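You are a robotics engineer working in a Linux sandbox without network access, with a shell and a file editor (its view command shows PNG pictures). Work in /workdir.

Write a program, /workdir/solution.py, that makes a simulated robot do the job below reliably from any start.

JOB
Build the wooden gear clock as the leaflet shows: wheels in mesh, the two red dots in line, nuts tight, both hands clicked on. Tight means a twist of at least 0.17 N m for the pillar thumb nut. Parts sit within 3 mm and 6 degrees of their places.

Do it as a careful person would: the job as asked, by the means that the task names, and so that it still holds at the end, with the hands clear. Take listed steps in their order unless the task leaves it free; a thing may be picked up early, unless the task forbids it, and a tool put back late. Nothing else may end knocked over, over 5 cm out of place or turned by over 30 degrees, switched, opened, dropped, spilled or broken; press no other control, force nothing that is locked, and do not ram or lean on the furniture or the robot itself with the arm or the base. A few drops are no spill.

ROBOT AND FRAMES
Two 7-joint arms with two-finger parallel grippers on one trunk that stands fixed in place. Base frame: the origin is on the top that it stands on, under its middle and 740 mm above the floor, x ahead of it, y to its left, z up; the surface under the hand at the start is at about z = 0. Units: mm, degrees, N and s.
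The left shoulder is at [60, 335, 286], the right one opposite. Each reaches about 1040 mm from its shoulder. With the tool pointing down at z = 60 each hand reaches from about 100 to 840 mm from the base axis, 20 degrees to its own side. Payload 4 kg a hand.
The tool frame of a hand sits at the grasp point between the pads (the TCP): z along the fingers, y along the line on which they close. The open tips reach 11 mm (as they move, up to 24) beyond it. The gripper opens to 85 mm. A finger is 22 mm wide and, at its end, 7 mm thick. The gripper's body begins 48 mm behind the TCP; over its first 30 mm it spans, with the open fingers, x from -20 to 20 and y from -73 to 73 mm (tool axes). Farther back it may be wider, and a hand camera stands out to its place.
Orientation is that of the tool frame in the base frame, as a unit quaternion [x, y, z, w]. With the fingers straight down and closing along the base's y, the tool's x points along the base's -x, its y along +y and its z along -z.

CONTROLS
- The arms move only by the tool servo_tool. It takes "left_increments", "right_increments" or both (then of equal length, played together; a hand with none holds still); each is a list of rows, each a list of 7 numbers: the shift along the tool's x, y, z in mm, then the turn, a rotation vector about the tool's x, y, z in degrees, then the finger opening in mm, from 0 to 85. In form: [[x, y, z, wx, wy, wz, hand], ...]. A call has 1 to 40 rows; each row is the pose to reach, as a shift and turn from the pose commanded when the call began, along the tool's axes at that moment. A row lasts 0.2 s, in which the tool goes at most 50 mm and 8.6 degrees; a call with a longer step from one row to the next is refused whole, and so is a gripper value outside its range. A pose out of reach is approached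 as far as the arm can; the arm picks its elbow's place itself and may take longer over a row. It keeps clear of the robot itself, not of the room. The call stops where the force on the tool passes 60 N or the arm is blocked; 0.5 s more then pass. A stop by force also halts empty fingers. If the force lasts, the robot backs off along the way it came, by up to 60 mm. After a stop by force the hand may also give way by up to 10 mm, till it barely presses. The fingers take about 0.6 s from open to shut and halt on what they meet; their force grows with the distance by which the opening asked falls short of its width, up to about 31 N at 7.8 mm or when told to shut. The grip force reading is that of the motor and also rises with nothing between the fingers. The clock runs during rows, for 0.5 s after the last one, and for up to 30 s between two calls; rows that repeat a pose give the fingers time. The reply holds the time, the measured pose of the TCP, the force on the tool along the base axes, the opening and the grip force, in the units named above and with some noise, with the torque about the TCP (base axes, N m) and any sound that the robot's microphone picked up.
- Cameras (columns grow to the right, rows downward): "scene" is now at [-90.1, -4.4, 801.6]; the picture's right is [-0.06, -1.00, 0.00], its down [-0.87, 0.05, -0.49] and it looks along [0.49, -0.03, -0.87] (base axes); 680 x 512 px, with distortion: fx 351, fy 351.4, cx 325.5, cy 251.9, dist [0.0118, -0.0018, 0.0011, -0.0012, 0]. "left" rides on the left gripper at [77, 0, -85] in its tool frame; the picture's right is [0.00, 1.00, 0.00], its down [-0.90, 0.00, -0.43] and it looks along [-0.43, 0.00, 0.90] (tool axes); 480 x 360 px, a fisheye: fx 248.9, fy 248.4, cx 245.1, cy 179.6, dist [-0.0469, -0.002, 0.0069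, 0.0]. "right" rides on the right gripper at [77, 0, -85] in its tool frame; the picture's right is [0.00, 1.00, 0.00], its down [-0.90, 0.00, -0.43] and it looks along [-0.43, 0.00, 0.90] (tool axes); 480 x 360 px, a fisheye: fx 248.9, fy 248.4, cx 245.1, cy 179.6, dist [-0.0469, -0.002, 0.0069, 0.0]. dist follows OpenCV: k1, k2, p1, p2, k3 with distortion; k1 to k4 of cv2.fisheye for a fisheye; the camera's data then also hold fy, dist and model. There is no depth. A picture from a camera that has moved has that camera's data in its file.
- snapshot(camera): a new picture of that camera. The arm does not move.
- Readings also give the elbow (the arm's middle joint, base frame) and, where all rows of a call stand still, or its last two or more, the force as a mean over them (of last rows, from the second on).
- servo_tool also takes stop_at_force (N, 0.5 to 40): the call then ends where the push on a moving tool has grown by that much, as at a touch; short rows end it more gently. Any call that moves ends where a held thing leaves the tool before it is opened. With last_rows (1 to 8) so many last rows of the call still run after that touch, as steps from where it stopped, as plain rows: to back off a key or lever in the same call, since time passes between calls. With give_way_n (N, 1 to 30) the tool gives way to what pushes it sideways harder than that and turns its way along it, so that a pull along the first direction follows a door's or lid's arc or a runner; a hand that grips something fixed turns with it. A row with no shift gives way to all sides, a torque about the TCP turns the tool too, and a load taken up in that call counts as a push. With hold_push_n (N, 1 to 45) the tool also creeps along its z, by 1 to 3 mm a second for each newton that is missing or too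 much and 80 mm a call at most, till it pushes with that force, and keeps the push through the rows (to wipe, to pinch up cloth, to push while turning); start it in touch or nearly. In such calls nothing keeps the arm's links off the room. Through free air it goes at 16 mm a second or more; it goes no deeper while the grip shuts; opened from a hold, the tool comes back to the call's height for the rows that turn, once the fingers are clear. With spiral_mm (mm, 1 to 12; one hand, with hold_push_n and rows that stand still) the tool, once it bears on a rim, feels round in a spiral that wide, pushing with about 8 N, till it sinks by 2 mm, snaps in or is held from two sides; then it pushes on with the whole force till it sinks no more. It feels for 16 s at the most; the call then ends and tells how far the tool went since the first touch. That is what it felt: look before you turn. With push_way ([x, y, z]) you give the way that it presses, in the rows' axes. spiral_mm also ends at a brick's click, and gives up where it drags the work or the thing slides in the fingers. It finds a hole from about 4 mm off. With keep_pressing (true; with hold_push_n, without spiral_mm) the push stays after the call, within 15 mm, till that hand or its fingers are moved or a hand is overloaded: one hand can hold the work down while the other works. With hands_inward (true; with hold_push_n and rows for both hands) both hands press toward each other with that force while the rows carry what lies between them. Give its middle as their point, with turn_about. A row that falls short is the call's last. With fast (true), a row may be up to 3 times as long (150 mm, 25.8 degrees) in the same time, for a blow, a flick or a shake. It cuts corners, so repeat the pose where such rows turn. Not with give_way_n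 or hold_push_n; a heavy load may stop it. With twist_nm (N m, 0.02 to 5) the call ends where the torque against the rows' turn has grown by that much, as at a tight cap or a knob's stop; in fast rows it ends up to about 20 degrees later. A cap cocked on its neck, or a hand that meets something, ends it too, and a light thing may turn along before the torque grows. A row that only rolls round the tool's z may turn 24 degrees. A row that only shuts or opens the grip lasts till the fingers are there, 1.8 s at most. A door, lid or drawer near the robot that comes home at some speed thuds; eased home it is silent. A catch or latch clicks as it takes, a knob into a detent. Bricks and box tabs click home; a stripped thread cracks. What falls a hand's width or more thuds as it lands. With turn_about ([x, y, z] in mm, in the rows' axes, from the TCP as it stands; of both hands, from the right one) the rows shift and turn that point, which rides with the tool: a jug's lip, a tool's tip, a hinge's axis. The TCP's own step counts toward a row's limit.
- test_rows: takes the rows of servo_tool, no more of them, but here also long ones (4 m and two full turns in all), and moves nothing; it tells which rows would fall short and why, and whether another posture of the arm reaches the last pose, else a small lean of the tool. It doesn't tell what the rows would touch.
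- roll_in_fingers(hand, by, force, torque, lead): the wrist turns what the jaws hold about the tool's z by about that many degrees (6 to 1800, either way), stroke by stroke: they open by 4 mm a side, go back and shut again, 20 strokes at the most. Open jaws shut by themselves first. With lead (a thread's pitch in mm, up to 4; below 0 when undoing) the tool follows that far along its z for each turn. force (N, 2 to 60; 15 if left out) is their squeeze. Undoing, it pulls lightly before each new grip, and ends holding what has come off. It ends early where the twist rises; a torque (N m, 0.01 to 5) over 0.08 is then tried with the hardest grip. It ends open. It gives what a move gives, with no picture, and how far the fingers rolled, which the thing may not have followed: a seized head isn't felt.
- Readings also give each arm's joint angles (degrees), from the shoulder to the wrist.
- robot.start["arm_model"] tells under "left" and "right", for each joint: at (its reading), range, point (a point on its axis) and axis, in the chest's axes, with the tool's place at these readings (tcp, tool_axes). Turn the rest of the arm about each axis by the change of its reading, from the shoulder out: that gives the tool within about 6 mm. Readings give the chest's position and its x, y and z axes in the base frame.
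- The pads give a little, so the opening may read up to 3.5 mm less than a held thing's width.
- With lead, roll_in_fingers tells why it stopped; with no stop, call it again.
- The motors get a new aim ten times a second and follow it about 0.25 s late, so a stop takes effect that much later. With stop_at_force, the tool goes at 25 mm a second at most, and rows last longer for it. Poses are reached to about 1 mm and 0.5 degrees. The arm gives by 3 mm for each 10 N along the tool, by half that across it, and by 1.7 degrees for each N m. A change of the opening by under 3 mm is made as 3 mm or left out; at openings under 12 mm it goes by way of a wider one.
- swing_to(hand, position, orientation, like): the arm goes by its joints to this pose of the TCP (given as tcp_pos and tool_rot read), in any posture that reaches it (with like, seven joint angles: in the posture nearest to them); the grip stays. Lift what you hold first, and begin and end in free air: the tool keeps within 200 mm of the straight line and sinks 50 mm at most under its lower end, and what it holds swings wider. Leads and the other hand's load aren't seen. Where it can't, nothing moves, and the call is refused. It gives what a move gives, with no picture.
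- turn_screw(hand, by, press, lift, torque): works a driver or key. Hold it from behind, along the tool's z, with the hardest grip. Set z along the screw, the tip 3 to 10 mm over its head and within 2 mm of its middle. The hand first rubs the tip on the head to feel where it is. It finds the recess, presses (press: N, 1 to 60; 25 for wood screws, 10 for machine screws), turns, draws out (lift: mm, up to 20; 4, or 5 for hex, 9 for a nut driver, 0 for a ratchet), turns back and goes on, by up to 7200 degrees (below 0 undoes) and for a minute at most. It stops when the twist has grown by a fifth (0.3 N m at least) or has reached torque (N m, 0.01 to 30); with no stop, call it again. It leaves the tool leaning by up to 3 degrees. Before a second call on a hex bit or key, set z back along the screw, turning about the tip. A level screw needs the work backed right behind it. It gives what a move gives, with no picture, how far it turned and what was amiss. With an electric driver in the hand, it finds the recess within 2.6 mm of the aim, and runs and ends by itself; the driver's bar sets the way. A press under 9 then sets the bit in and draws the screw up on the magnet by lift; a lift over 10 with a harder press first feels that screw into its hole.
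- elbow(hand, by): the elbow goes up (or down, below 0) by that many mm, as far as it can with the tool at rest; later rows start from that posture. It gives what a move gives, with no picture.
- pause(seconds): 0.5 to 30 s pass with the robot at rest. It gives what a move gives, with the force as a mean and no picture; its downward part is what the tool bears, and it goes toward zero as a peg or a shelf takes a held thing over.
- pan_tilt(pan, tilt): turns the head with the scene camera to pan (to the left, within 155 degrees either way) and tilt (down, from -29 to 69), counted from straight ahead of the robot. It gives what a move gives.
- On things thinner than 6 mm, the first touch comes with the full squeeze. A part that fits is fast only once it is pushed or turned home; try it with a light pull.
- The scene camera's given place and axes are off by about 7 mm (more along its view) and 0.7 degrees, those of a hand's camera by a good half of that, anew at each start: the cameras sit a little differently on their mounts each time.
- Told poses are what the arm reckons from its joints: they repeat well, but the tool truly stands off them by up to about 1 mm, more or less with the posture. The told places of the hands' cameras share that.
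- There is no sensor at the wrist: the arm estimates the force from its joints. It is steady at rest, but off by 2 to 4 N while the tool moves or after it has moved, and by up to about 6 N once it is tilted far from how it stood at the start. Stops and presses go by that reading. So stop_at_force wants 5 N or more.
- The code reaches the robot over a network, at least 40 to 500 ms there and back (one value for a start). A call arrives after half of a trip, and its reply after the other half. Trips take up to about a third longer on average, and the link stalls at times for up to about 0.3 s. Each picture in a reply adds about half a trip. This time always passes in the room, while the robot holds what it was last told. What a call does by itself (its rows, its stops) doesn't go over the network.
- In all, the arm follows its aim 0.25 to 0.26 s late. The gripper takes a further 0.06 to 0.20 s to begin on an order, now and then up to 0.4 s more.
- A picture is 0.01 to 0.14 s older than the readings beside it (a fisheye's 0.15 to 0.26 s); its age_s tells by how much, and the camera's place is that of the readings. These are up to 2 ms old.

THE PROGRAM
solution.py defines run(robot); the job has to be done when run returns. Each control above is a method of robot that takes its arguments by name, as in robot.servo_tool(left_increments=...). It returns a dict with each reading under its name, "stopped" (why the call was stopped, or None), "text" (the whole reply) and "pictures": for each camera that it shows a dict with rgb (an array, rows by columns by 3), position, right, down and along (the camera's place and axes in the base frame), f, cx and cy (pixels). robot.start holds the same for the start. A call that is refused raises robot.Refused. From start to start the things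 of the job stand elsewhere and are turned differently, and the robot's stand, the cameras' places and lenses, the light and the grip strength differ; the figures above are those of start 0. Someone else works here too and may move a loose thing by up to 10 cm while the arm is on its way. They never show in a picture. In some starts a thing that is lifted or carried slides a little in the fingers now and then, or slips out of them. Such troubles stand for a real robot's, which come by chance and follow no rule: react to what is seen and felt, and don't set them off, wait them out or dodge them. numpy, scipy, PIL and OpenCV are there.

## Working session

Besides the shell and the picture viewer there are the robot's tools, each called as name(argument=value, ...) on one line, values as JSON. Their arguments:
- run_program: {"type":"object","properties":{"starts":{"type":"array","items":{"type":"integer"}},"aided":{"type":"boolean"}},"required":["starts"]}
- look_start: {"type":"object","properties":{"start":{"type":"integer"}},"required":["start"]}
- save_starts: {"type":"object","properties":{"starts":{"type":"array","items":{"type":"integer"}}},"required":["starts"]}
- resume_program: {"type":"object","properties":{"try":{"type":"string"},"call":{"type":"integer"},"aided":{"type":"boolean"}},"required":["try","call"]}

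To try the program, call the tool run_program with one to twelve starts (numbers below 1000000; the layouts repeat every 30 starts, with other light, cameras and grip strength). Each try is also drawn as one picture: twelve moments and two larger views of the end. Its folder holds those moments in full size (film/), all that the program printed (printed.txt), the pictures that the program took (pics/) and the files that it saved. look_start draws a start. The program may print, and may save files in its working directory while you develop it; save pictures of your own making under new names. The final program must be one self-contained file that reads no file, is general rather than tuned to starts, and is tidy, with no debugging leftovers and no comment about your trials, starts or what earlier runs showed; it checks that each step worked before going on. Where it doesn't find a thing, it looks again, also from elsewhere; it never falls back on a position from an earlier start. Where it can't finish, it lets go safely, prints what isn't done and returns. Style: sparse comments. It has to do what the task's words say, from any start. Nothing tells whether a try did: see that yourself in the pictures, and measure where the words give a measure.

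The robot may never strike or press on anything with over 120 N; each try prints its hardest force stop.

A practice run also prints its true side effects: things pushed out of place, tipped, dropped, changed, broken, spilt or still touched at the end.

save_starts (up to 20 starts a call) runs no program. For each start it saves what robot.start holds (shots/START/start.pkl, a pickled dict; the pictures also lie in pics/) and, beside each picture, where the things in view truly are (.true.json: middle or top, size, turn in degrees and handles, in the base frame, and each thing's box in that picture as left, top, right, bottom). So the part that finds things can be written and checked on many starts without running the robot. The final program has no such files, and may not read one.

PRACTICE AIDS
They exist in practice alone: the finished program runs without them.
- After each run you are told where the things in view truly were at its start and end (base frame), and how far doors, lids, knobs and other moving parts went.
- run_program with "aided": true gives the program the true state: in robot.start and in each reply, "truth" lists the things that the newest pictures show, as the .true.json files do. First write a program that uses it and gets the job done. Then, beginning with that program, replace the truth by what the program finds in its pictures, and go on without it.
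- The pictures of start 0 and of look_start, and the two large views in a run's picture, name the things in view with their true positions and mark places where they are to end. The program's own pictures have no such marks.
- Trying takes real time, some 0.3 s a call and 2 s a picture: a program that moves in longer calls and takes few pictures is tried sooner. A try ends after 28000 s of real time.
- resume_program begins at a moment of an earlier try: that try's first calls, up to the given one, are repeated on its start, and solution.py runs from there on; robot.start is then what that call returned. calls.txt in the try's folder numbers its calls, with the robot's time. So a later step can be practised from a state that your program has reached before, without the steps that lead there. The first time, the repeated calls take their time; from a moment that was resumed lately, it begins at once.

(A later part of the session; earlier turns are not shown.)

```bash
cd /workdir/dev; cat head.py shapes.py
```

```text
"""Builds the wooden gear clock with two arms, guided by the cameras and by touch."""
import math
from contextlib import suppress
from dataclasses import dataclass, replace
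from functools import cached_property, lru_cache
from itertools import product

import cv2
import numpy as np
from scipy.ndimage import gaussian_filter1d
from scipy.spatial.transform import Rotation

UP = np.array([0., 0., 1.])


class Trouble(Exception):
    """A step did not work as expected."""


class Missing(Trouble):
    """A part cannot be found anywhere."""


class OutOfReach(Trouble):
    """The arm has no way to the pose that is needed."""


def wrap(angle, period=360.):
    return (angle + period / 2) % period - period / 2


def heading(angle):
    a = np.radians(angle)
    return np.stack([np.cos(a), np.sin(a), 0 * a], -1)


def bearing(vector):
    return math.degrees(math.atan2(vector[1], vector[0]))


def apart(a, b):
    return math.hypot(a[0] - b[0], a[1] - b[1])


def unit(v):
    return v / (np.linalg.norm(v, axis=-1, keepdims=True) + 1e-12)


def at_height(point, z):
    return np.array([point[0], point[1], z], float)


def turn(vector):
    """Rotation matrix of a rotation vector in degrees."""
    return cv2.Rodrigues(np.radians(np.asarray(vector, float)))[0]


def turn_vector(matrix):
    return Rotation.from_matrix(matrix).as_rotvec(degrees=True)




# ---------------------------------------------------------------- the parts

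def circle(radius, z, centre=(0., 0.)):
    """Points on an edge, each with the stretch of edge that it stands for."""
    n = int(np.clip(radius * 4, 16, 160))
    angles = np.arange(n) * 360 / n
    return np.hstack([heading(angles) * radius + [*centre, z], heading(angles + 90) * 2 * np.pi * radius / n])


def segment(a, b):
    a, b = np.array(a, float), np.array(b, float)
    n = max(2, round(np.linalg.norm(b - a) / 1.5))
    return np.hstack([a + np.outer((np.arange(n) + .5) / n, b - a), np.tile((b - a) / n, (n, 1))])


@dataclass(frozen=True)
class Drum:
    radius: float
    low: float
    high: float
    bore: float = 0.
    centre: tuple = (0., 0.)
    smooth: bool = True


@dataclass(eq=False)
class Shape:
    """A part as drums about upright axes, with its foot at z = 0 and any pointer or dot along x."""
    name: str
    drums: list
    rims: list          # (radius, z) of the round edges about its axis
    marks: list = ()    # the edges that show how it is turned
    period: float = 0.  # the turn after which the marks repeat
    skin: list = ()     # (material, radius, z) of bands on its surface
    floors: tuple = ()  # heights at which it may rest
    grip: tuple = ()    # the width between the pads and the lowest that the finger tips may go
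    tint: tuple = ()    # for a part that may lie on its side: weights of log red, green and blue that make it stand out
    dot: tuple = ()     # the middle of its red dot

    def __post_init__(self):
        self.edges = np.vstack([circle(*rim) for rim in self.rims] + list(self.marks))
        self.radius = max(d.radius for d in self.drums)
        self.height = max(d.high for d in self.drums)
        self.bulk = math.hypot(max(d.radius + math.hypot(*d.centre) for d in self.drums), self.height)
        self.lying_tilt = 90 if len(self.drums) == 1 else 101


@dataclass(eq=False)
class Part:
    shape: Shape
    pos: np.ndarray
    axes: np.ndarray
    score: float = 0.
    oriented: bool = False  # where both ends look alike: whether it is known which is the top

    @property
    def spin(self):
        return bearing(self.axes[:, 0])

    @property
    def tilt(self):
        return math.degrees(math.acos(np.clip(self.axes[2, 2], -1, 1)))

    @property
    def stands(self):
        return self.tilt < (40 if self.shape.tint else 70)

    @property
    def middle(self):
        return self.point([0, 0, self.shape.height / 2])

    @property
    def bottom(self):
        lean = math.sin(math.radians(self.tilt))
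        return min(self.point(UP * z)[2] - d.radius * lean for d in self.shape.drums for z in (d.low, d.high))

    def point(self, local):
        return self.pos + np.asarray(local, float) @ self.axes.T

    def moved(self, shift, twist=(0, 0, 0)):
        """Shifted, and turned about its middle."""
        spin = turn(twist)
        return replace(self, pos=self.middle + shift + spin @ (self.pos - self.middle), axes=spin @ self.axes)

    def upended(self):
        return self.moved(0, self.axes[:, 0] * 180)

    def swung(self, pivot, angle):
        """Turned about the upright line through `pivot`."""
        spin = turn(UP * angle)
        return replace(self, pos=pivot + spin @ (self.pos - pivot), axes=spin @ self.axes)

    def within(self, pos, axes):
        """The part as seen from the frame at `pos` with these axes."""
        return replace(self, pos=(self.pos - pos) @ axes, axes=axes.T @ self.axes)

    def carried(self, pos, axes):
        """The reverse of `within`."""
        return replace(self, pos=pos + axes @ self.pos, axes=axes @ self.axes)

    def distance(self, points):
        """How far the points are from the part's drums; below 0 inside."""
        local = (np.atleast_2d(points) - self.pos) @ self.axes
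        gaps = []
        for drum in self.shape.drums:
            radial = np.hypot(*(local[:, :2] - drum.centre).T)
            across = np.maximum(radial - drum.radius, drum.bore - radial if drum.bore else -np.inf)
            gaps.append(np.maximum(across, np.maximum(drum.low - local[:, 2], local[:, 2] - drum.high)))
        return np.min(gaps, axis=0)

    def holds(self, point):
        return self.distance(point)[0] < 1

    def hides(self, points, eye):
        points, eye = (points - self.pos) @ self.axes, (eye - self.pos) @ self.axes
        way = eye - points
        way[:, 2] += 1e-9
        hidden = np.zeros(len(points), bool)
        if np.all((points * points).sum(1) - (points * unit(way)).sum(1) ** 2 > self.shape.bulk ** 2):
            return hidden
        for drum in self.shape.drums:
            ends = np.sort((np.array([drum.low + .1, drum.high - .1]) - points[:, 2:]) / way[:, 2:], axis=1).clip(0, 1)
            off = points[:, :2] - drum.centre
            closest = np.clip(-(off * way[:, :2]).sum(1) / ((way[:, :2] ** 2).sum(1) + 1e-9), *ends.T)
            radii = np.linalg.norm(off[:, None] + np.c_[ends, closest][..., None] * way[:, None, :2], axis=2)
            hidden |= (ends[:, 1] > ends[:, 0]) & (radii.min(1) < drum.radius - .1) & (radii.max(1) > drum.bore + .1)
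        return hidden

    def outline(self, eye):
        """The edges and the flanks of the drums as seen from `eye`."""
        pieces, local = [self.shape.edges], (eye - self.pos) @ self.axes
        for drum in self.shape.drums:
            away = apart(local, drum.centre)
            if drum.smooth and drum.high - drum.low > 4 and away > drum.radius * 1.2:
                for side in (-1, 1):
                    angle = bearing(local[:2] - drum.centre) + side * math.degrees(math.acos(drum.radius / away))
                    flank = heading(angle)[:2] * drum.radius + drum.centre
                    pieces.append(segment([*flank, drum.low], [*flank, drum.high]))
        edges = np.vstack(pieces)
        return self.point(edges[:, :3]), edges[:, 3:] @ self.axes.T


def upright(shape, pos, spin=0.):
    return Part(shape, np.array(pos, float), turn([0, 0, spin]))


def core(part):
    return replace(part, shape=replace(part.shape, marks=())) if part.shape.marks else part


def spokes(count, inner, outer, width, z, end_width=None):
    """Both sides of evenly spread teeth, spokes or pointers."""
    ends = np.array([[inner, width / 2, z], [outer, (end_width or width) / 2, z]])
    return [segment(*(ends * [1, side, 1]) @ turn([0, 0, k * 360 / count]).T)
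            for k in range(count) for side in (-1, 1)]


# Ranges of log(red / green), log(green / blue) and log brightness against the picture's median.
BRASS = (-.15, .3), (.34, 2), (-2, 2)
COPPER = (.25, .7), (.05, .45), (-2, 1)
MAPLE = (-.1, .13), (.07, .32), (-.4, 2)
WALNUT = (.08, .5), (0, .3), (-2, 1)
BLACK = (-.08, .08), (-.1, .13), (-3, -.1)
YELLOW, RED = (.2, .8, -1), (1, -.9, -.1)

BOARD_TOP, PLATE_TOP, RING_TOP = 12., 31., 61.
DOT = heading(0.) * 66
HOLE = heading(135.) * 60
STUDS = [heading(angle) * 92.5 for angle in (-45., 75., -165.)]

PLATE = Shape('back plate',
              [Drum(112, 15, 31, smooth=False), Drum(9, 31, 32.5), Drum(4.65, 32.5, 67)]
              + [Drum(3, 31, 69, centre=tuple(stud[:2])) for stud in STUDS],
              [(112, 31), (9, 32.5), (4.65, 32.5), (4.65, 67)],
              marks=[circle(5, 31, DOT[:2]), circle(5, 31, HOLE[:2])]
              + [circle(*rim, stud[:2]) for stud in STUDS for rim in ((3, 31), (2.6, 69.3))],
              period=360, skin=[(WALNUT, 72, 31.1), (WALNUT, 109, 31.1)], floors=(0,), dot=(DOT[0], 0, 31.1))
CANNON = Shape('cannon pinion', [Drum(17.5, 0, 8.5, smooth=False), Drum(7.7, 8.5, 45), Drum(7, 45, 52)],
               [(4.4, 52), (7, 52)], marks=spokes(10, 12, 16, 3.8, 8.5), period=36,
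               skin=[(COPPER, 10, 8.6), (COPPER, 7.8, 22), (COPPER, 7.8, 38)],
               floors=(0, 12, 18, 31), grip=(15.4, 24), tint=RED)
PIN = Shape('arbor pin', [Drum(4.65, .4, 8), Drum(9, 8, 9.8), Drum(4.65, 9.8, 35.4)],
            [(4.6, 35.4), (9, 9.6), (4.65, 9.8), (4.6, .4)],
            skin=[(BRASS, 4.7, 17), (BRASS, 4.7, 29), (BRASS, 6.5, 9.9)],
            floors=(0, 13, 31), grip=(9.3, 13), tint=YELLOW)
MINUTE_WHEEL = Shape('minute wheel', [Drum(47.5, 0, 8.2, smooth=False), Drum(15, 8.2, 20.2, smooth=False)],
                     [(32.8, 8.3), (4.9, 20.3)], marks=spokes(30, 42.5, 46, 4.4, 8.3) + spokes(5, 19, 31, 9, 8.3),
                     period=72, skin=[(MAPLE, 37, 8.3), (COPPER, 7.5, 20.3)], floors=(0, 12, 20, 31), grip=(29, 10))
MINUTE_GEAR = Shape('minute gear', MINUTE_WHEEL.drums, [], marks=spokes(30, 42.5, 46, 4.4, 8.3), period=12)
PINION = Shape('minute pinion', MINUTE_WHEEL.drums, [], marks=spokes(8, 9.5, 13, 3.6, 20.3), period=45)
HOUR_WHEEL = Shape('hour wheel', [Drum(50.5, 0, 8.2, smooth=False), Drum(12.35, 8.2, 29), Drum(11.25, 29, 35)],
                   [(35.8, 8.3), (18.3, 8.3), (12.35, 8.6), (12.2, 29), (11.25, 35), (8.15, 35)],
                   marks=spokes(32, 45.5, 49, 4.4, 8.3) + spokes(4, 20, 34, 9, 8.3), period=90,
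                   skin=[(MAPLE, 40, 8.3)], floors=(0, 12, 20, 31), grip=(24, 12))
PILLAR = Shape('ring pillar', [Drum(8.6, 0, 24)], [(8.6, 24), (3.4, 24), (8.6, 0), (3.4, 0)],
               skin=[(COPPER, 6, 24), (COPPER, 6, 0), (COPPER, 8.7, 12)],
               floors=(0, 13.5, 31), grip=(17.2, 7), tint=RED)
RING = Shape('chapter ring', [Drum(104.9, 0, 6, bore=79.8, smooth=False)], [(104.9, 6), (79.8, 6)],
             marks=[circle(7, 6, (92.5, 0))] + [circle(3.5, 6, s[:2]) for s in STUDS], period=360,
             skin=[(MAPLE, 84, 6)], floors=(0, 12, 20), grip=(25.1, -4), dot=(92.5, 0, 6.1))
NUT = Shape('thumb nut', [Drum(10.8, 0, 11)], [(10.85, 11), (3, 11), (10.75, 0), (3, 0)],
            skin=[(BRASS, 7, 11), (BRASS, 7, 0), (BRASS, 10.9, 5.5)],
            floors=(0, 13.5, 31, 61), grip=(21.2, 2), tint=YELLOW)
SHORT_HAND = Shape('short hand', [Drum(15.5, 0, 6)], [(15.5, 6), (11, 6), (15.5, .3)],
                   marks=spokes(1, 16, 58, 10, 6, end_width=2), period=360,
                   skin=[(BLACK, 13.2, 6)], floors=(0, 12, 20, 31, 50, 61), grip=(31, .7))
LONG_HAND = Shape('long hand', [Drum(11.5, 0, 6)], [(11.4, 6), (6.9, 6), (11.5, .3)],
                  marks=spokes(1, 12, 85, 8, 6, end_width=2), period=360,
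                  skin=[(BLACK, 9.2, 6)], floors=(0, 12, 20, 31, 50, 61), grip=(22.5, .7))
POINTERS = SHORT_HAND, LONG_HAND
PAD_EDGES = [([11, 49.45, -22], [11, 49.45, 4]), ([11, 44.27, -23], [11, 44.27, 4]),
             ([11, 45, -26.65], [11, 49, -26.65]), ([11, 44, 7.45], [11, 48, 7.45]),
             ([-8, 42.6, 10.43], [6, 42.6, 10.43]), ([-11, 42.83, -15], [-11, 42.83, 6])]
PADS = Shape('open finger pads', [Drum(0, 0, 0)], [],
             [segment(*np.multiply(ends, [1, side, 1])) for ends in PAD_EDGES for side in (1, -1)])


def joined(parts):
    """The plate with the parts that sit on it, given in its frame, as one shape."""
    drums, marks = list(PLATE.drums), list(PLATE.marks)
    for part in parts:
        x, y, z = part.pos
        drums += [replace(d, low=d.low + z, high=d.high + z, centre=(x, y)) for d in part.shape.drums]
        edges = (part if part.shape is RING else core(part)).shape.edges
        marks.append(np.hstack([part.point(edges[:, :3]), edges[:, 3:] @ part.axes.T]))
    return replace(PLATE, drums=drums, marks=marks)


def around(shape, centre):
    """The shape with only those edges that lie near the upright line through `centre`."""
    near = np.hypot(*(shape.edges[:, :2] - centre[:2]).T) < 12.4
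    drums = [replace(d, smooth=d.smooth and d.radius < 12.4 and apart(d.centre, centre) < 1) for d in shape.drums]
    return replace(shape, drums=drums, rims=[], marks=[shape.edges[near]])


def as_rod(pointer):
    """The pointer with its tail, as it looks on its edge."""
    length = pointer.edges[:, 0].max() + pointer.radius + 8
    return Shape(pointer.name, [Drum(3.2, 0, length)], [(3.2, 0), (3.2, length)],
                 skin=[(BLACK, 3.3, z) for z in np.linspace(5, length - 5, 7)])


def either_way_up(part):
    """The part, and the same upended where it lies on its side with no telling which end is the top."""
    return [part, part.upended()] if part.shape in (PILLAR, NUT) and not (part.oriented or part.stands) else [part]
```

```bash
cd /workdir/dev; cat vision.py
```

```text
# ---------------------------------------------------------------- seeing

SURE, PLAIN = .4, .52
GRID = 1.5
TCP_IN_VIEW = np.array([0., 33.2, 109.2])
GROUND = np.stack(np.meshgrid(np.arange(40, 640, GRID), np.arange(-640, 640, GRID), 0), -1)[:, :, 0].astype(np.float32)


def gripper_boxes(gap):
    """The fingers and what lies behind them, as (low, high) corners in the tool frame."""
    tip, half = tip_reach(gap), gap / 2
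    finger = [([-11, half, tip - 38], [11, half + 7.2, tip]),
              ([-8, half + 2, tip - 38], [8, half + 11, tip - 7]),
              ([-14, half + 2, tip - 58], [14, half + 16, tip - 35]),
              ([-14, half + 2, tip - 58], [14, half + 31, tip - 42]),
              ([-20, 0, -110], [20, max(52, half + 31), min(-48, tip - 55)])]
    boxes = np.array(finger, float)
    return np.vstack([boxes, np.sort(boxes * [1, -1, 1], axis=1), [[[-38, -43, -160], [38, 43, -72]]]])


def sample(image, uv):
    shape = uv.shape[:-1]
    uv = uv.astype(np.float32).reshape(-1, shape[-1], 2)
    values = cv2.remap(image, uv, None, cv2.INTER_LINEAR, borderMode=cv2.BORDER_REPLICATE)
    return values.reshape(*shape, *image.shape[2:])


def grain(rgb, blur):
    """Per pixel, how clearly an edge runs there, as the cosine and sine of twice its normal's angle."""
    tone = np.log(cv2.GaussianBlur(rgb, (0, 0), blur) + 25)
    tone += 1.5 * (tone - tone.mean(2, keepdims=True))
    dv, du = np.gradient(tone, axis=(0, 1))
    uu, vv, uv = (du * du).sum(2), (dv * dv).sum(2), (du * dv).sum(2)
    scale = .7 * (uu + vv) + .6 * cv2.GaussianBlur(uu + vv, (0, 0), 1.5 * blur + 1) + (.045 / (blur + .7)) ** 2
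    return np.dstack([(uu - vv) / scale, 2 * uv / scale]).astype(np.float32)


class Picture:
    """A picture from a hand's fisheye camera."""

    def __init__(self, data, hand):
        self.rgb = np.asarray(data['rgb'], np.float32)
        self.focal = np.array([data['f'], data['fy']], float)
        self.centre = np.array([data['cx'], data['cy']], float)
        self.bend = [*data['dist'][::-1], 1]
        axes = Rotation.from_matrix(np.array([data['right'], data['down'], data['along']]).T).as_matrix()
        self.told = hand.pos - axes @ TCP_IN_VIEW, axes
        self.hand = hand
        self.tool = hand.pos, hand.axes, hand.gap
        self.fields = {}
        tag_picture(self)  #DBG

    @cached_property
    def grey(self):
        """The log colour of a mid grey, with the cast taken from the grey finger pads."""
        gap = self.tool[2]
        pads = self.pads().point([[11, side * (gap / 2 + 4.4), tip_reach(gap) - back]
                                  for side in (1, -1) for back in range(12, 33, 4)])
        cast = np.median(np.log(sample(self.rgb, self.project(pads)) + 10), axis=0)
        return cast - cast.mean() + np.median(np.log(self.rgb[20:200:4, 60:420:4] + 10).mean(2))

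    def camera(self, mount=None):
        """The camera's place and axes, corrected by how it really sits on the hand."""
        mount = self.hand.mount if mount is None else mount
        place, axes = self.told
        return place + axes @ mount[:3], axes @ turn(mount[3:])

    @property
    def eye(self):
        return self.camera()[0]

    def project(self, points, mount=None):
        place, axes = self.camera(mount)
        local = (points - place) @ axes
        flat = local[..., :2]
        radius = np.sqrt((flat ** 2).sum(-1)) + 1e-9
        angle = np.arctan2(radius, local[..., 2])
        return flat * (angle * np.polyval(self.bend, angle ** 2) / radius)[..., None] * self.focal + self.centre

    def shows(self, points, others=()):
        (pos, axes, gap), eye = self.tool, self.eye
        local = ((points - pos) @ axes)[:, None, None]
        boxes = gripper_boxes(gap) + [[-1, -.3, -1], [1, .3, 1]]
        ends = (boxes - local) / ((eye - pos) @ axes - local + 1e-9)
        seen = self.covers(self.project(points))
        seen &= ~(np.maximum(ends.min(2).max(2), 0) < np.minimum(ends.max(2).min(2), 1)).any(1)
        for other in others:
            seen &= ~other.hides(points, eye)
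        return seen

    @cached_property
    def matt(self):
        """The picture with its brightness evened out, so that highlights on brass make no edges."""
        rgb = self.rgb + 15
        return rgb * (110 / rgb.mean(2, keepdims=True)) ** .75 - 15

    def colours(self, shape):
        return self.matt if shape.tint == YELLOW else self.rgb

    def grain(self, shape, blur):
        blur = min((.8, 1.4, 2.4, 4.), key=lambda b: abs(math.log(b / blur)))
        key = blur, shape.tint == YELLOW
        if key not in self.fields:
            self.fields[key] = grain(self.colours(shape), blur)
        return self.fields[key]

    def plan(self, z):
        """The work area at height z as seen from straight above, and where the picture covers it."""
        uv = self.project(GROUND + np.float32(z * UP))
        return sample(self.rgb, uv), self.covers(uv)

    def covers(self, uv):
        inside = ((uv > 5) & (uv < np.array(self.rgb.shape[1::-1]) - 6)).all(-1)
        return inside & (np.linalg.norm(uv - self.centre, axis=-1) < 240)

    def trace(self, part, others=()):
        """The part's visible edge points, with their normals and lengths in the picture."""
        points, along = part.outline(self.eye)
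        seen = self.shows(points, [part, *others]) | (part.shape is PADS)
        points, along = points[seen], along[seen]
        step = self.project(points + along / 2) - self.project(points - along / 2)
        return points, unit(step)[:, ::-1] * [1, -1], np.linalg.norm(step, axis=1)

    def pads(self):
        return Part(PADS, *self.tool[:2])

    def pixels_per_mm(self, point):
        return self.focal[0] / np.linalg.norm(point - self.eye)

    def nearest_edges(self, shape, points, normals, reach):
        """Where the picture has an edge beside each point, and how much to trust it."""
        offsets = np.arange(-reach - 2, reach + 2.01, .5)
        line = self.project(points)[:, None] + offsets[:, None] * normals[:, None]
        beside = normals[:, None, ::-1] * [.8, -.8]
        profile = sum(sample(self.colours(shape), line + side * beside) for side in (-1, 0, 1)) / 3
        slope = 2 * np.linalg.norm(gaussian_filter1d(profile, 1.3, axis=1, order=1), axis=2)[:, 3:-3]
        offsets, before, here, after = offsets[4:-4], slope[:, :-2], slope[:, 1:-1], slope[:, 2:]
        merit = np.where((here >= before) & (here > after), np.sqrt(here) * np.exp(-(offsets / reach) ** 2), 0)
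        best = np.arange(len(points)), merit.argmax(1)
        offset = offsets[best[1]] + .25 * (before - after)[best] / np.minimum((before + after - 2 * here)[best], -1e-6)
        trust = np.where(merit[best] > 0, here[best] ** 2 / (here[best] ** 2 + 25), 0)
        return self.project(points) + np.clip(offset, -reach, reach)[:, None] * normals, trust


def match(part, pictures, shifts=np.zeros((1, 3)), blur=.5, others=()):
    """How well the part's edges fit the pictures at each of the shifts; near 0 for no likeness."""
    total, length = np.zeros(len(shifts)), 0.
    for picture in pictures:
        points, normals, lengths = picture.trace(part, others)
        if len(points) < 8:
            continue
        field = picture.grain(part.shape, blur * picture.pixels_per_mm(part.middle))
        doubled = np.c_[normals[:, 0] ** 2 - normals[:, 1] ** 2, 2 * normals[:, 0] * normals[:, 1]]
        total += (sample(field, picture.project(points + shifts[:, None])) * doubled).sum(2) @ lengths
        length += lengths.sum()
    return total / (length + 25)


def marks_match(part, pictures):
    """How well the marks alone fit, as a round rim may belong to another thing."""
    bare = replace(part.shape, rims=[], drums=[replace(drum, smooth=False) for drum in part.shape.drums])
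    return match(replace(part, shape=bare), pictures)[0]


def lattice(reach, step, ways=np.eye(3)[:2]):
    ticks = np.arange(-(reach // step), reach // step + 1) * step
    return np.stack(np.meshgrid(*[ticks] * len(ways)), -1).reshape(-1, len(ways)) @ ways


def slide(part, pictures, reach, step, others=(), ways=np.eye(3)[:2]):
    """The part shifted to where it fits best."""
    shifts = lattice(reach, step, ways)
    scores = match(part, pictures, shifts, step * .6, others)
    return replace(part.moved(shifts[scores.argmax()]), score=scores.max())


def refine(part, pictures, slack, others=(), frame=np.eye(3), reaches=(3, 2, 1.5), mount_slack=0.):
    """Fits the part to the edges. `slack` is how far it may be off: three shifts and three turns in `frame`.

    With `mount_slack`, the camera's seat on the hand is fitted as well.
    """
    hand = pictures[0].hand
    slack = np.r_[slack, np.zeros(6) + mount_slack]
    free, state = np.flatnonzero(slack), np.zeros(12)
    mount = hand.mount

    def placed(x):
        return part.moved(frame @ x[:3], frame @ x[3:6])

    def misses(x):
        now = placed(x)
        return np.concatenate([((picture.project((pads or now).point(local), mount + x[6:]) - found) * normals).sum(1)
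                               for picture, pads, local, normals, found, _ in pairs])

    for reach in reaches:
        pairs = []
        for picture in pictures:
            for pads in [None, picture.pads()] if slack[6:].any() else [None]:
                now = pads or placed(state)
                points, normals, lengths = picture.trace(now, others)
                if len(points) >= 8:
                    found, trust = picture.nearest_edges(now.shape, points, normals, 1.5 if pads else reach)
                    pairs.append((picture, pads, (points - now.pos) @ now.axes, normals, found, trust * lengths.clip(0, 3)))
        if not pairs:
            return replace(part, score=0.)
        trust, miss = np.concatenate([pair[-1] for pair in pairs]), misses(state)
        slopes = np.array([misses(state + .01 * np.eye(12)[i]) - miss for i in free]).T * 100
        step = np.zeros(len(free))
        for spread in reach * np.array([.6, .4, .3, .25, .25]):
            weighted = slopes.T * trust / (1 + ((miss + slopes @ step) / spread) ** 2)
            step = -np.linalg.solve(weighted @ slopes + np.diag(slack[free] ** -2.),
                                    weighted @ miss + state[free] / slack[free] ** 2)
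        state[free] += step
        hand.mount = mount + state[6:]
    part = placed(state)
    return replace(part, score=match(part, pictures, others=others)[0])


MOUNT_SLACK = (4, 4, 4, .6, .6, .6)


def seat_camera(picture):
    """Finds how the camera sits on the hand from where it sees the open fingers."""
    hand, axes = picture.hand, picture.told[1]
    pads = picture.pads()
    for reach, step in ((16, 2), (2, .5)):
        pads = slide(pads, [picture], reach, step, ways=axes.T)
    hand.mount = hand.mount - np.r_[(pads.pos - picture.pads().pos) @ axes, 0, 0, 0]
    return refine(picture.pads(), [picture], np.zeros(6), reaches=(2.5, 2, 1.5, 1.5), mount_slack=MOUNT_SLACK).score


def peaks(field, least, count):
    top = (field >= cv2.dilate(field, np.ones((9, 9)))) & (field > least)
    return GROUND[top][np.argsort(-field[top])[:count]].astype(float)


def round_faces(shape, pictures, floor):
    """Places where the first of the shape's rims, and those level with it, may be."""
    z = shape.rims[0][1]
    reach = round(shape.rims[0][0] / GRID) + 3
    u, v = np.meshgrid(*[np.arange(-reach, reach + 1) * GRID] * 2)
    band = sum(np.exp(-((np.hypot(u, v) - r) / 1.2) ** 2) for r, level in shape.rims if level == z)
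    twice = 2 * np.arctan2(v, u)
    total = weight = 0
    for picture in pictures:
        rgb, covered = picture.plan(floor + z)
        field = grain(rgb, .7) * covered[..., None]
        total = total + sum(cv2.filter2D(field[..., i], -1, band * wave(twice) / band.sum())
                            for i, wave in enumerate((np.cos, np.sin)))
        weight = weight + covered
    return [upright(shape, at_height(p, floor)) for p in peaks(np.float32(total / np.sqrt(weight + .5)), .2, 6)]


def tinted_spots(shape, picture):
    rgb, covered = picture.plan(20)
    tone = cv2.GaussianBlur(np.log(rgb + 25) @ np.float32(shape.tint), (0, 0), 1.5)
    standout = cv2.morphologyEx(tone, cv2.MORPH_TOPHAT, np.ones((21, 21)))
    return peaks(cv2.GaussianBlur(standout, (0, 0), 3) * covered, .12, 10) + 20 * UP


def material_share(part, picture, others=(), shifts=np.zeros((1, 3))):
    """How much of the part's visible surface has the colour that it should, at each of the shifts."""
    shares = []
    for material, radius, z in part.shape.skin:
        points = part.point(heading(np.arange(0., 360, 15)) * radius + UP * z)
        points = points[picture.shows(points, [part, *others])]
        if len(points) > 3:
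            red, green, blue = (np.log(sample(picture.rgb, picture.project(points + shifts[:, None])) + 10) - picture.grey).T
            traits = np.array([red - green, green - blue, (red + green + blue) / 3]).T
            low, high = np.array(material).T
            shares.append(np.exp(-(((traits - traits.clip(low, high)) / [.05, .06, .2]) ** 2).sum(2)).mean(1))
    return (2 * np.mean(shares, axis=0) + np.min(shares, axis=0)) / 3 if shares else np.zeros(len(shifts))


def rated(part, pictures, others=(), blur=.5):
    share = max(material_share(part, picture, others)[0] for picture in pictures) if part.shape.skin else 1.
    score = match(part, pictures, blur=blur, others=others)[0] * (.35 + .65 * min(1., share / .7))
    return replace(part, score=min(score, marks_match(part, pictures) + .1) if part.shape in POINTERS else score)


def nearest_views(pictures, point, count=3):
    showing = [picture for picture in pictures if picture.shows(point[None])[0]] or pictures
    return sorted(showing, key=lambda picture: np.linalg.norm(picture.eye - point))[:count]


def facing(part, pictures):
    """The pictures, first those that see the part's top most squarely."""
    return sorted(pictures, key=lambda picture: unit(part.middle - picture.eye) @ part.axes[:, 2])


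def best_first(parts):
    return sorted(parts, key=lambda part: -part.score)


def spun(part, pictures, others=(), reach=180.):
    """The part spun about its axis to where its marks fit, and its dot looks red."""
    def merit(turned):
        reds = [0.]
        for picture in pictures if part.shape.dot else ():
            dot = turned.point([part.shape.dot])
            if picture.shows(dot, [turned, *others])[0]:
                reds.append((np.log(sample(picture.rgb, picture.project(dot))[0] + 10) - picture.grey) @ RED)
        return match(turned, pictures[:2], blur=.8, others=others)[0] + .25 * max(reds)

    reach = min(reach, part.shape.period // 4 * 2 + 2)
    return max((part.moved(0, part.axes[:, 2] * angle) for angle in np.arange(-reach, reach, 2.)), key=merit)


def settle(part, pictures, others=(), slack=(3, 3, 4, 2, 2, 2), reach=4):
    """The part fitted to the pictures from a guess that is a few millimetres off and turned anyhow."""
    slack = np.array(slack, float)
    fitted = refine(slide(core(part), pictures, reach, 1, others), pictures, slack, others)
    if part.shape.marks:
        fitted = refine(spun(replace(fitted, shape=part.shape), pictures, others), pictures, slack, others)
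    return rated(fitted, pictures, others)


def settle_leaning(part, pictures, others=()):
    return rated(refine(part, pictures, (3, 3, 4, 12, 12, 5), others, reaches=(4, 3, 2, 1.5)), pictures, others)


def level_or_leaning(guess, pictures, others=()):
    """The part standing near the guess: level, unless a lean fits clearly better."""
    level = upright(guess.shape, guess.middle - UP * guess.shape.height / 2, guess.spin)
    level = replace(slide(core(level), pictures, 10.5, 1.5, others, np.eye(3)), shape=guess.shape)
    level = settle(level, pictures, others, (3, 3, 4, 0, 0, 2), reach=2)
    tilted = settle_leaning(level, pictures, others)
    return tilted if tilted.tilt > 3 and tilted.score > level.score + .04 else level


def distinct(parts):
    """The best of each group of parts that claim the same place, best first."""
    kept = []
    for part in best_first(parts):
        if all(apart(part.middle, other.middle) > 14 for other in kept):
            kept.append(part)
    return kept


def standing(shape, pictures, others=()):
    plain = replace(shape, marks=())
    guesses = [guess for floor in shape.floors for guess in round_faces(plain, pictures, floor)]
    guesses = distinct(settle(guess, nearest_views(pictures, guess.middle), others) for guess in guesses)
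    return [settle(replace(guess, shape=shape), nearest_views(pictures, guess.middle), others)
            for guess in guesses[:5] if guess.score > .15]


def lying(shape, pictures, spot, eye, others=()):
    """The best fit of the shape on its side, somewhere on the ray from `eye` through `spot`."""
    radius, guesses = (shape.radius + shape.drums[-1].radius) / 2, []
    plain = replace(shape, marks=())
    for floor in shape.floors:
        middle = eye + (spot - eye) * (eye[2] - floor - radius) / (eye[2] - spot[2])
        views = nearest_views(pictures, middle)
        for angle in range(0, 180 if shape.lying_tilt == 90 else 360, 20):
            axes = turn([0, 0, angle]) @ turn([0, shape.lying_tilt, 0])
            guesses.append((slide(Part(plain, middle - axes[:, 2] * shape.height / 2, axes), views, 9, 1.5, others), views))
    fits = []
    for rank, (guess, views) in enumerate(sorted(guesses, key=lambda guess: -guess[0].score)[:6]):
        for dip in (0, 24, -24) if rank < 3 else (0,):
            fit = guess.moved(0, unit(np.cross(UP, guess.axes[:, 2])) * dip)
            fit = slide(fit, views, 6, 1.5, others, np.eye(3)) if dip else fit
            fits.append(rated(refine(fit, views, (4, 4, 6, 25, 25, 25), others, reaches=(5, 4, 3, 2, 1.5)), views, others))
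    return replace(max(fits, key=lambda fit: fit.score), shape=shape)


def leaning(shape, pictures, spot, reach, others=()):
    """The best fit of a flat part that is propped up on something within `reach` of the spot."""
    plain, shifts, step = replace(shape, marks=()), lattice(reach, 2.5), 6 if shape is RING else 15
    every = math.ceil(len(plain.edges) / 70)
    sparse = replace(plain, rims=[], marks=[plain.edges[::every] * [1, 1, 1, every, every, every]])
    lifts = [lift for lift in np.arange(-4, 5) * 700 / shape.radius if abs(lift) < reach and 0 < spot[2] + lift < 100]
    twists = [heading(way) * tilt for tilt in range(0, 5 * step, step)
              for way in np.linspace(0, 360, 1 + 4 * tilt // step, endpoint=False)]
    sightings = []
    for picture, lift, twist in product(pictures, lifts or [0], twists):
        guess = upright(sparse, spot + UP * (lift - shape.height / 2)).moved(0, twist)
        if unit(picture.eye - spot) @ guess.axes[:, 2] > .5:
            scores = match(guess, [picture], shifts, 1.5) * (.3 + material_share(guess, picture, shifts=shifts))
            for _ in range(2):
                shift = shifts[scores.argmax()]
                sightings.append((replace(guess.moved(shift), shape=plain, score=scores.max()), picture.eye))
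                scores[np.linalg.norm(shifts - shift, axis=1) < 8] = -1
    guesses = [rated(slide(guess, pictures, 40, 2, ways=unit(guess.middle - eye)[None]), pictures, blur=1.2)
               for guess, eye in sorted(sightings, key=lambda sighting: -sighting[0].score)[:200]]
    kept = []
    for guess in best_first(guesses):
        if all(np.linalg.norm(guess.middle - p.middle) > 6 or guess.axes[:, 2] @ p.axes[:, 2] < .95 for p in kept):
            kept.append(guess)
    fits = best_first(settle_leaning(guess, pictures) for guess in kept[:20])
    for count in (8, 2):
        fits = best_first(settle_leaning(spun(replace(fit, shape=shape), facing(fit, pictures)), pictures, others)
                          for fit in fits[:count])
    return fits[0] if fits else upright(shape, spot)


def on_edge(pointer, pictures, spot, reach, others=()):
    """The best fit of the pointer as a mere dark rod within `reach` of the spot."""
    shape, shifts, guesses = as_rod(pointer), lattice(reach, 2.5), []
    for picture in pictures:
        sightings = []
        for way in range(0, 180, 5):
            rod = Part(shape, spot - heading(way) * shape.height / 2, turn(UP * way) @ turn([0, 90, 0]))
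            scores = match(rod, [picture], shifts, 1.2) * material_share(rod, picture, shifts=shifts)
            sightings.append(replace(rod.moved(shifts[scores.argmax()]), score=scores.max()))
        for rod, dip in product(best_first(sightings)[:4], range(-24, 25, 8)):
            ray = unit(rod.middle - picture.eye)
            rod = slide(rod.moved(0, unit(np.cross(ray, rod.axes[:, 2])) * dip), pictures, 50, 2, others, ray[None])
            guesses.append(rated(rod, pictures, others, blur=1.2))
    fits = []
    for rod in best_first(guesses)[:8]:
        rod = refine(rod, pictures, (4, 4, 4, 12, 12, 12), others, reaches=(5, 4, 3, 2))
        fits += [rated(rod.moved(rod.axes[:, 2] * along), pictures, others, blur=1.) for along in range(-24, 25, 6)]
    return max(fits, key=lambda fit: fit.score)


def fallen(shape, pictures, others=()):
    """Fits of the shape on its side, wherever its colour stands out and no known part explains that."""
    found, tried, explained = [], [], [other.point(other.shape.dot) for other in others if other.shape.dot]
    explained += [other.point([*d.centre, (d.low + d.high) / 2]) for other in others for d in other.shape.drums if d.radius > 4]
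    for picture in pictures if shape.tint else ():
        for spot in tinted_spots(shape, picture):
            known = any(np.linalg.norm(np.cross(unit(spot - picture.eye), p - picture.eye)) < 14 for p in explained)
            if not known and sum(apart(spot, p) < 14 for p in tried) < 2:
                found.append(lying(shape, pictures, spot, picture.eye, others))
                tried.append(spot)
                explained += [found[-1].middle] if found[-1].score > SURE else []
    return distinct(found)
```

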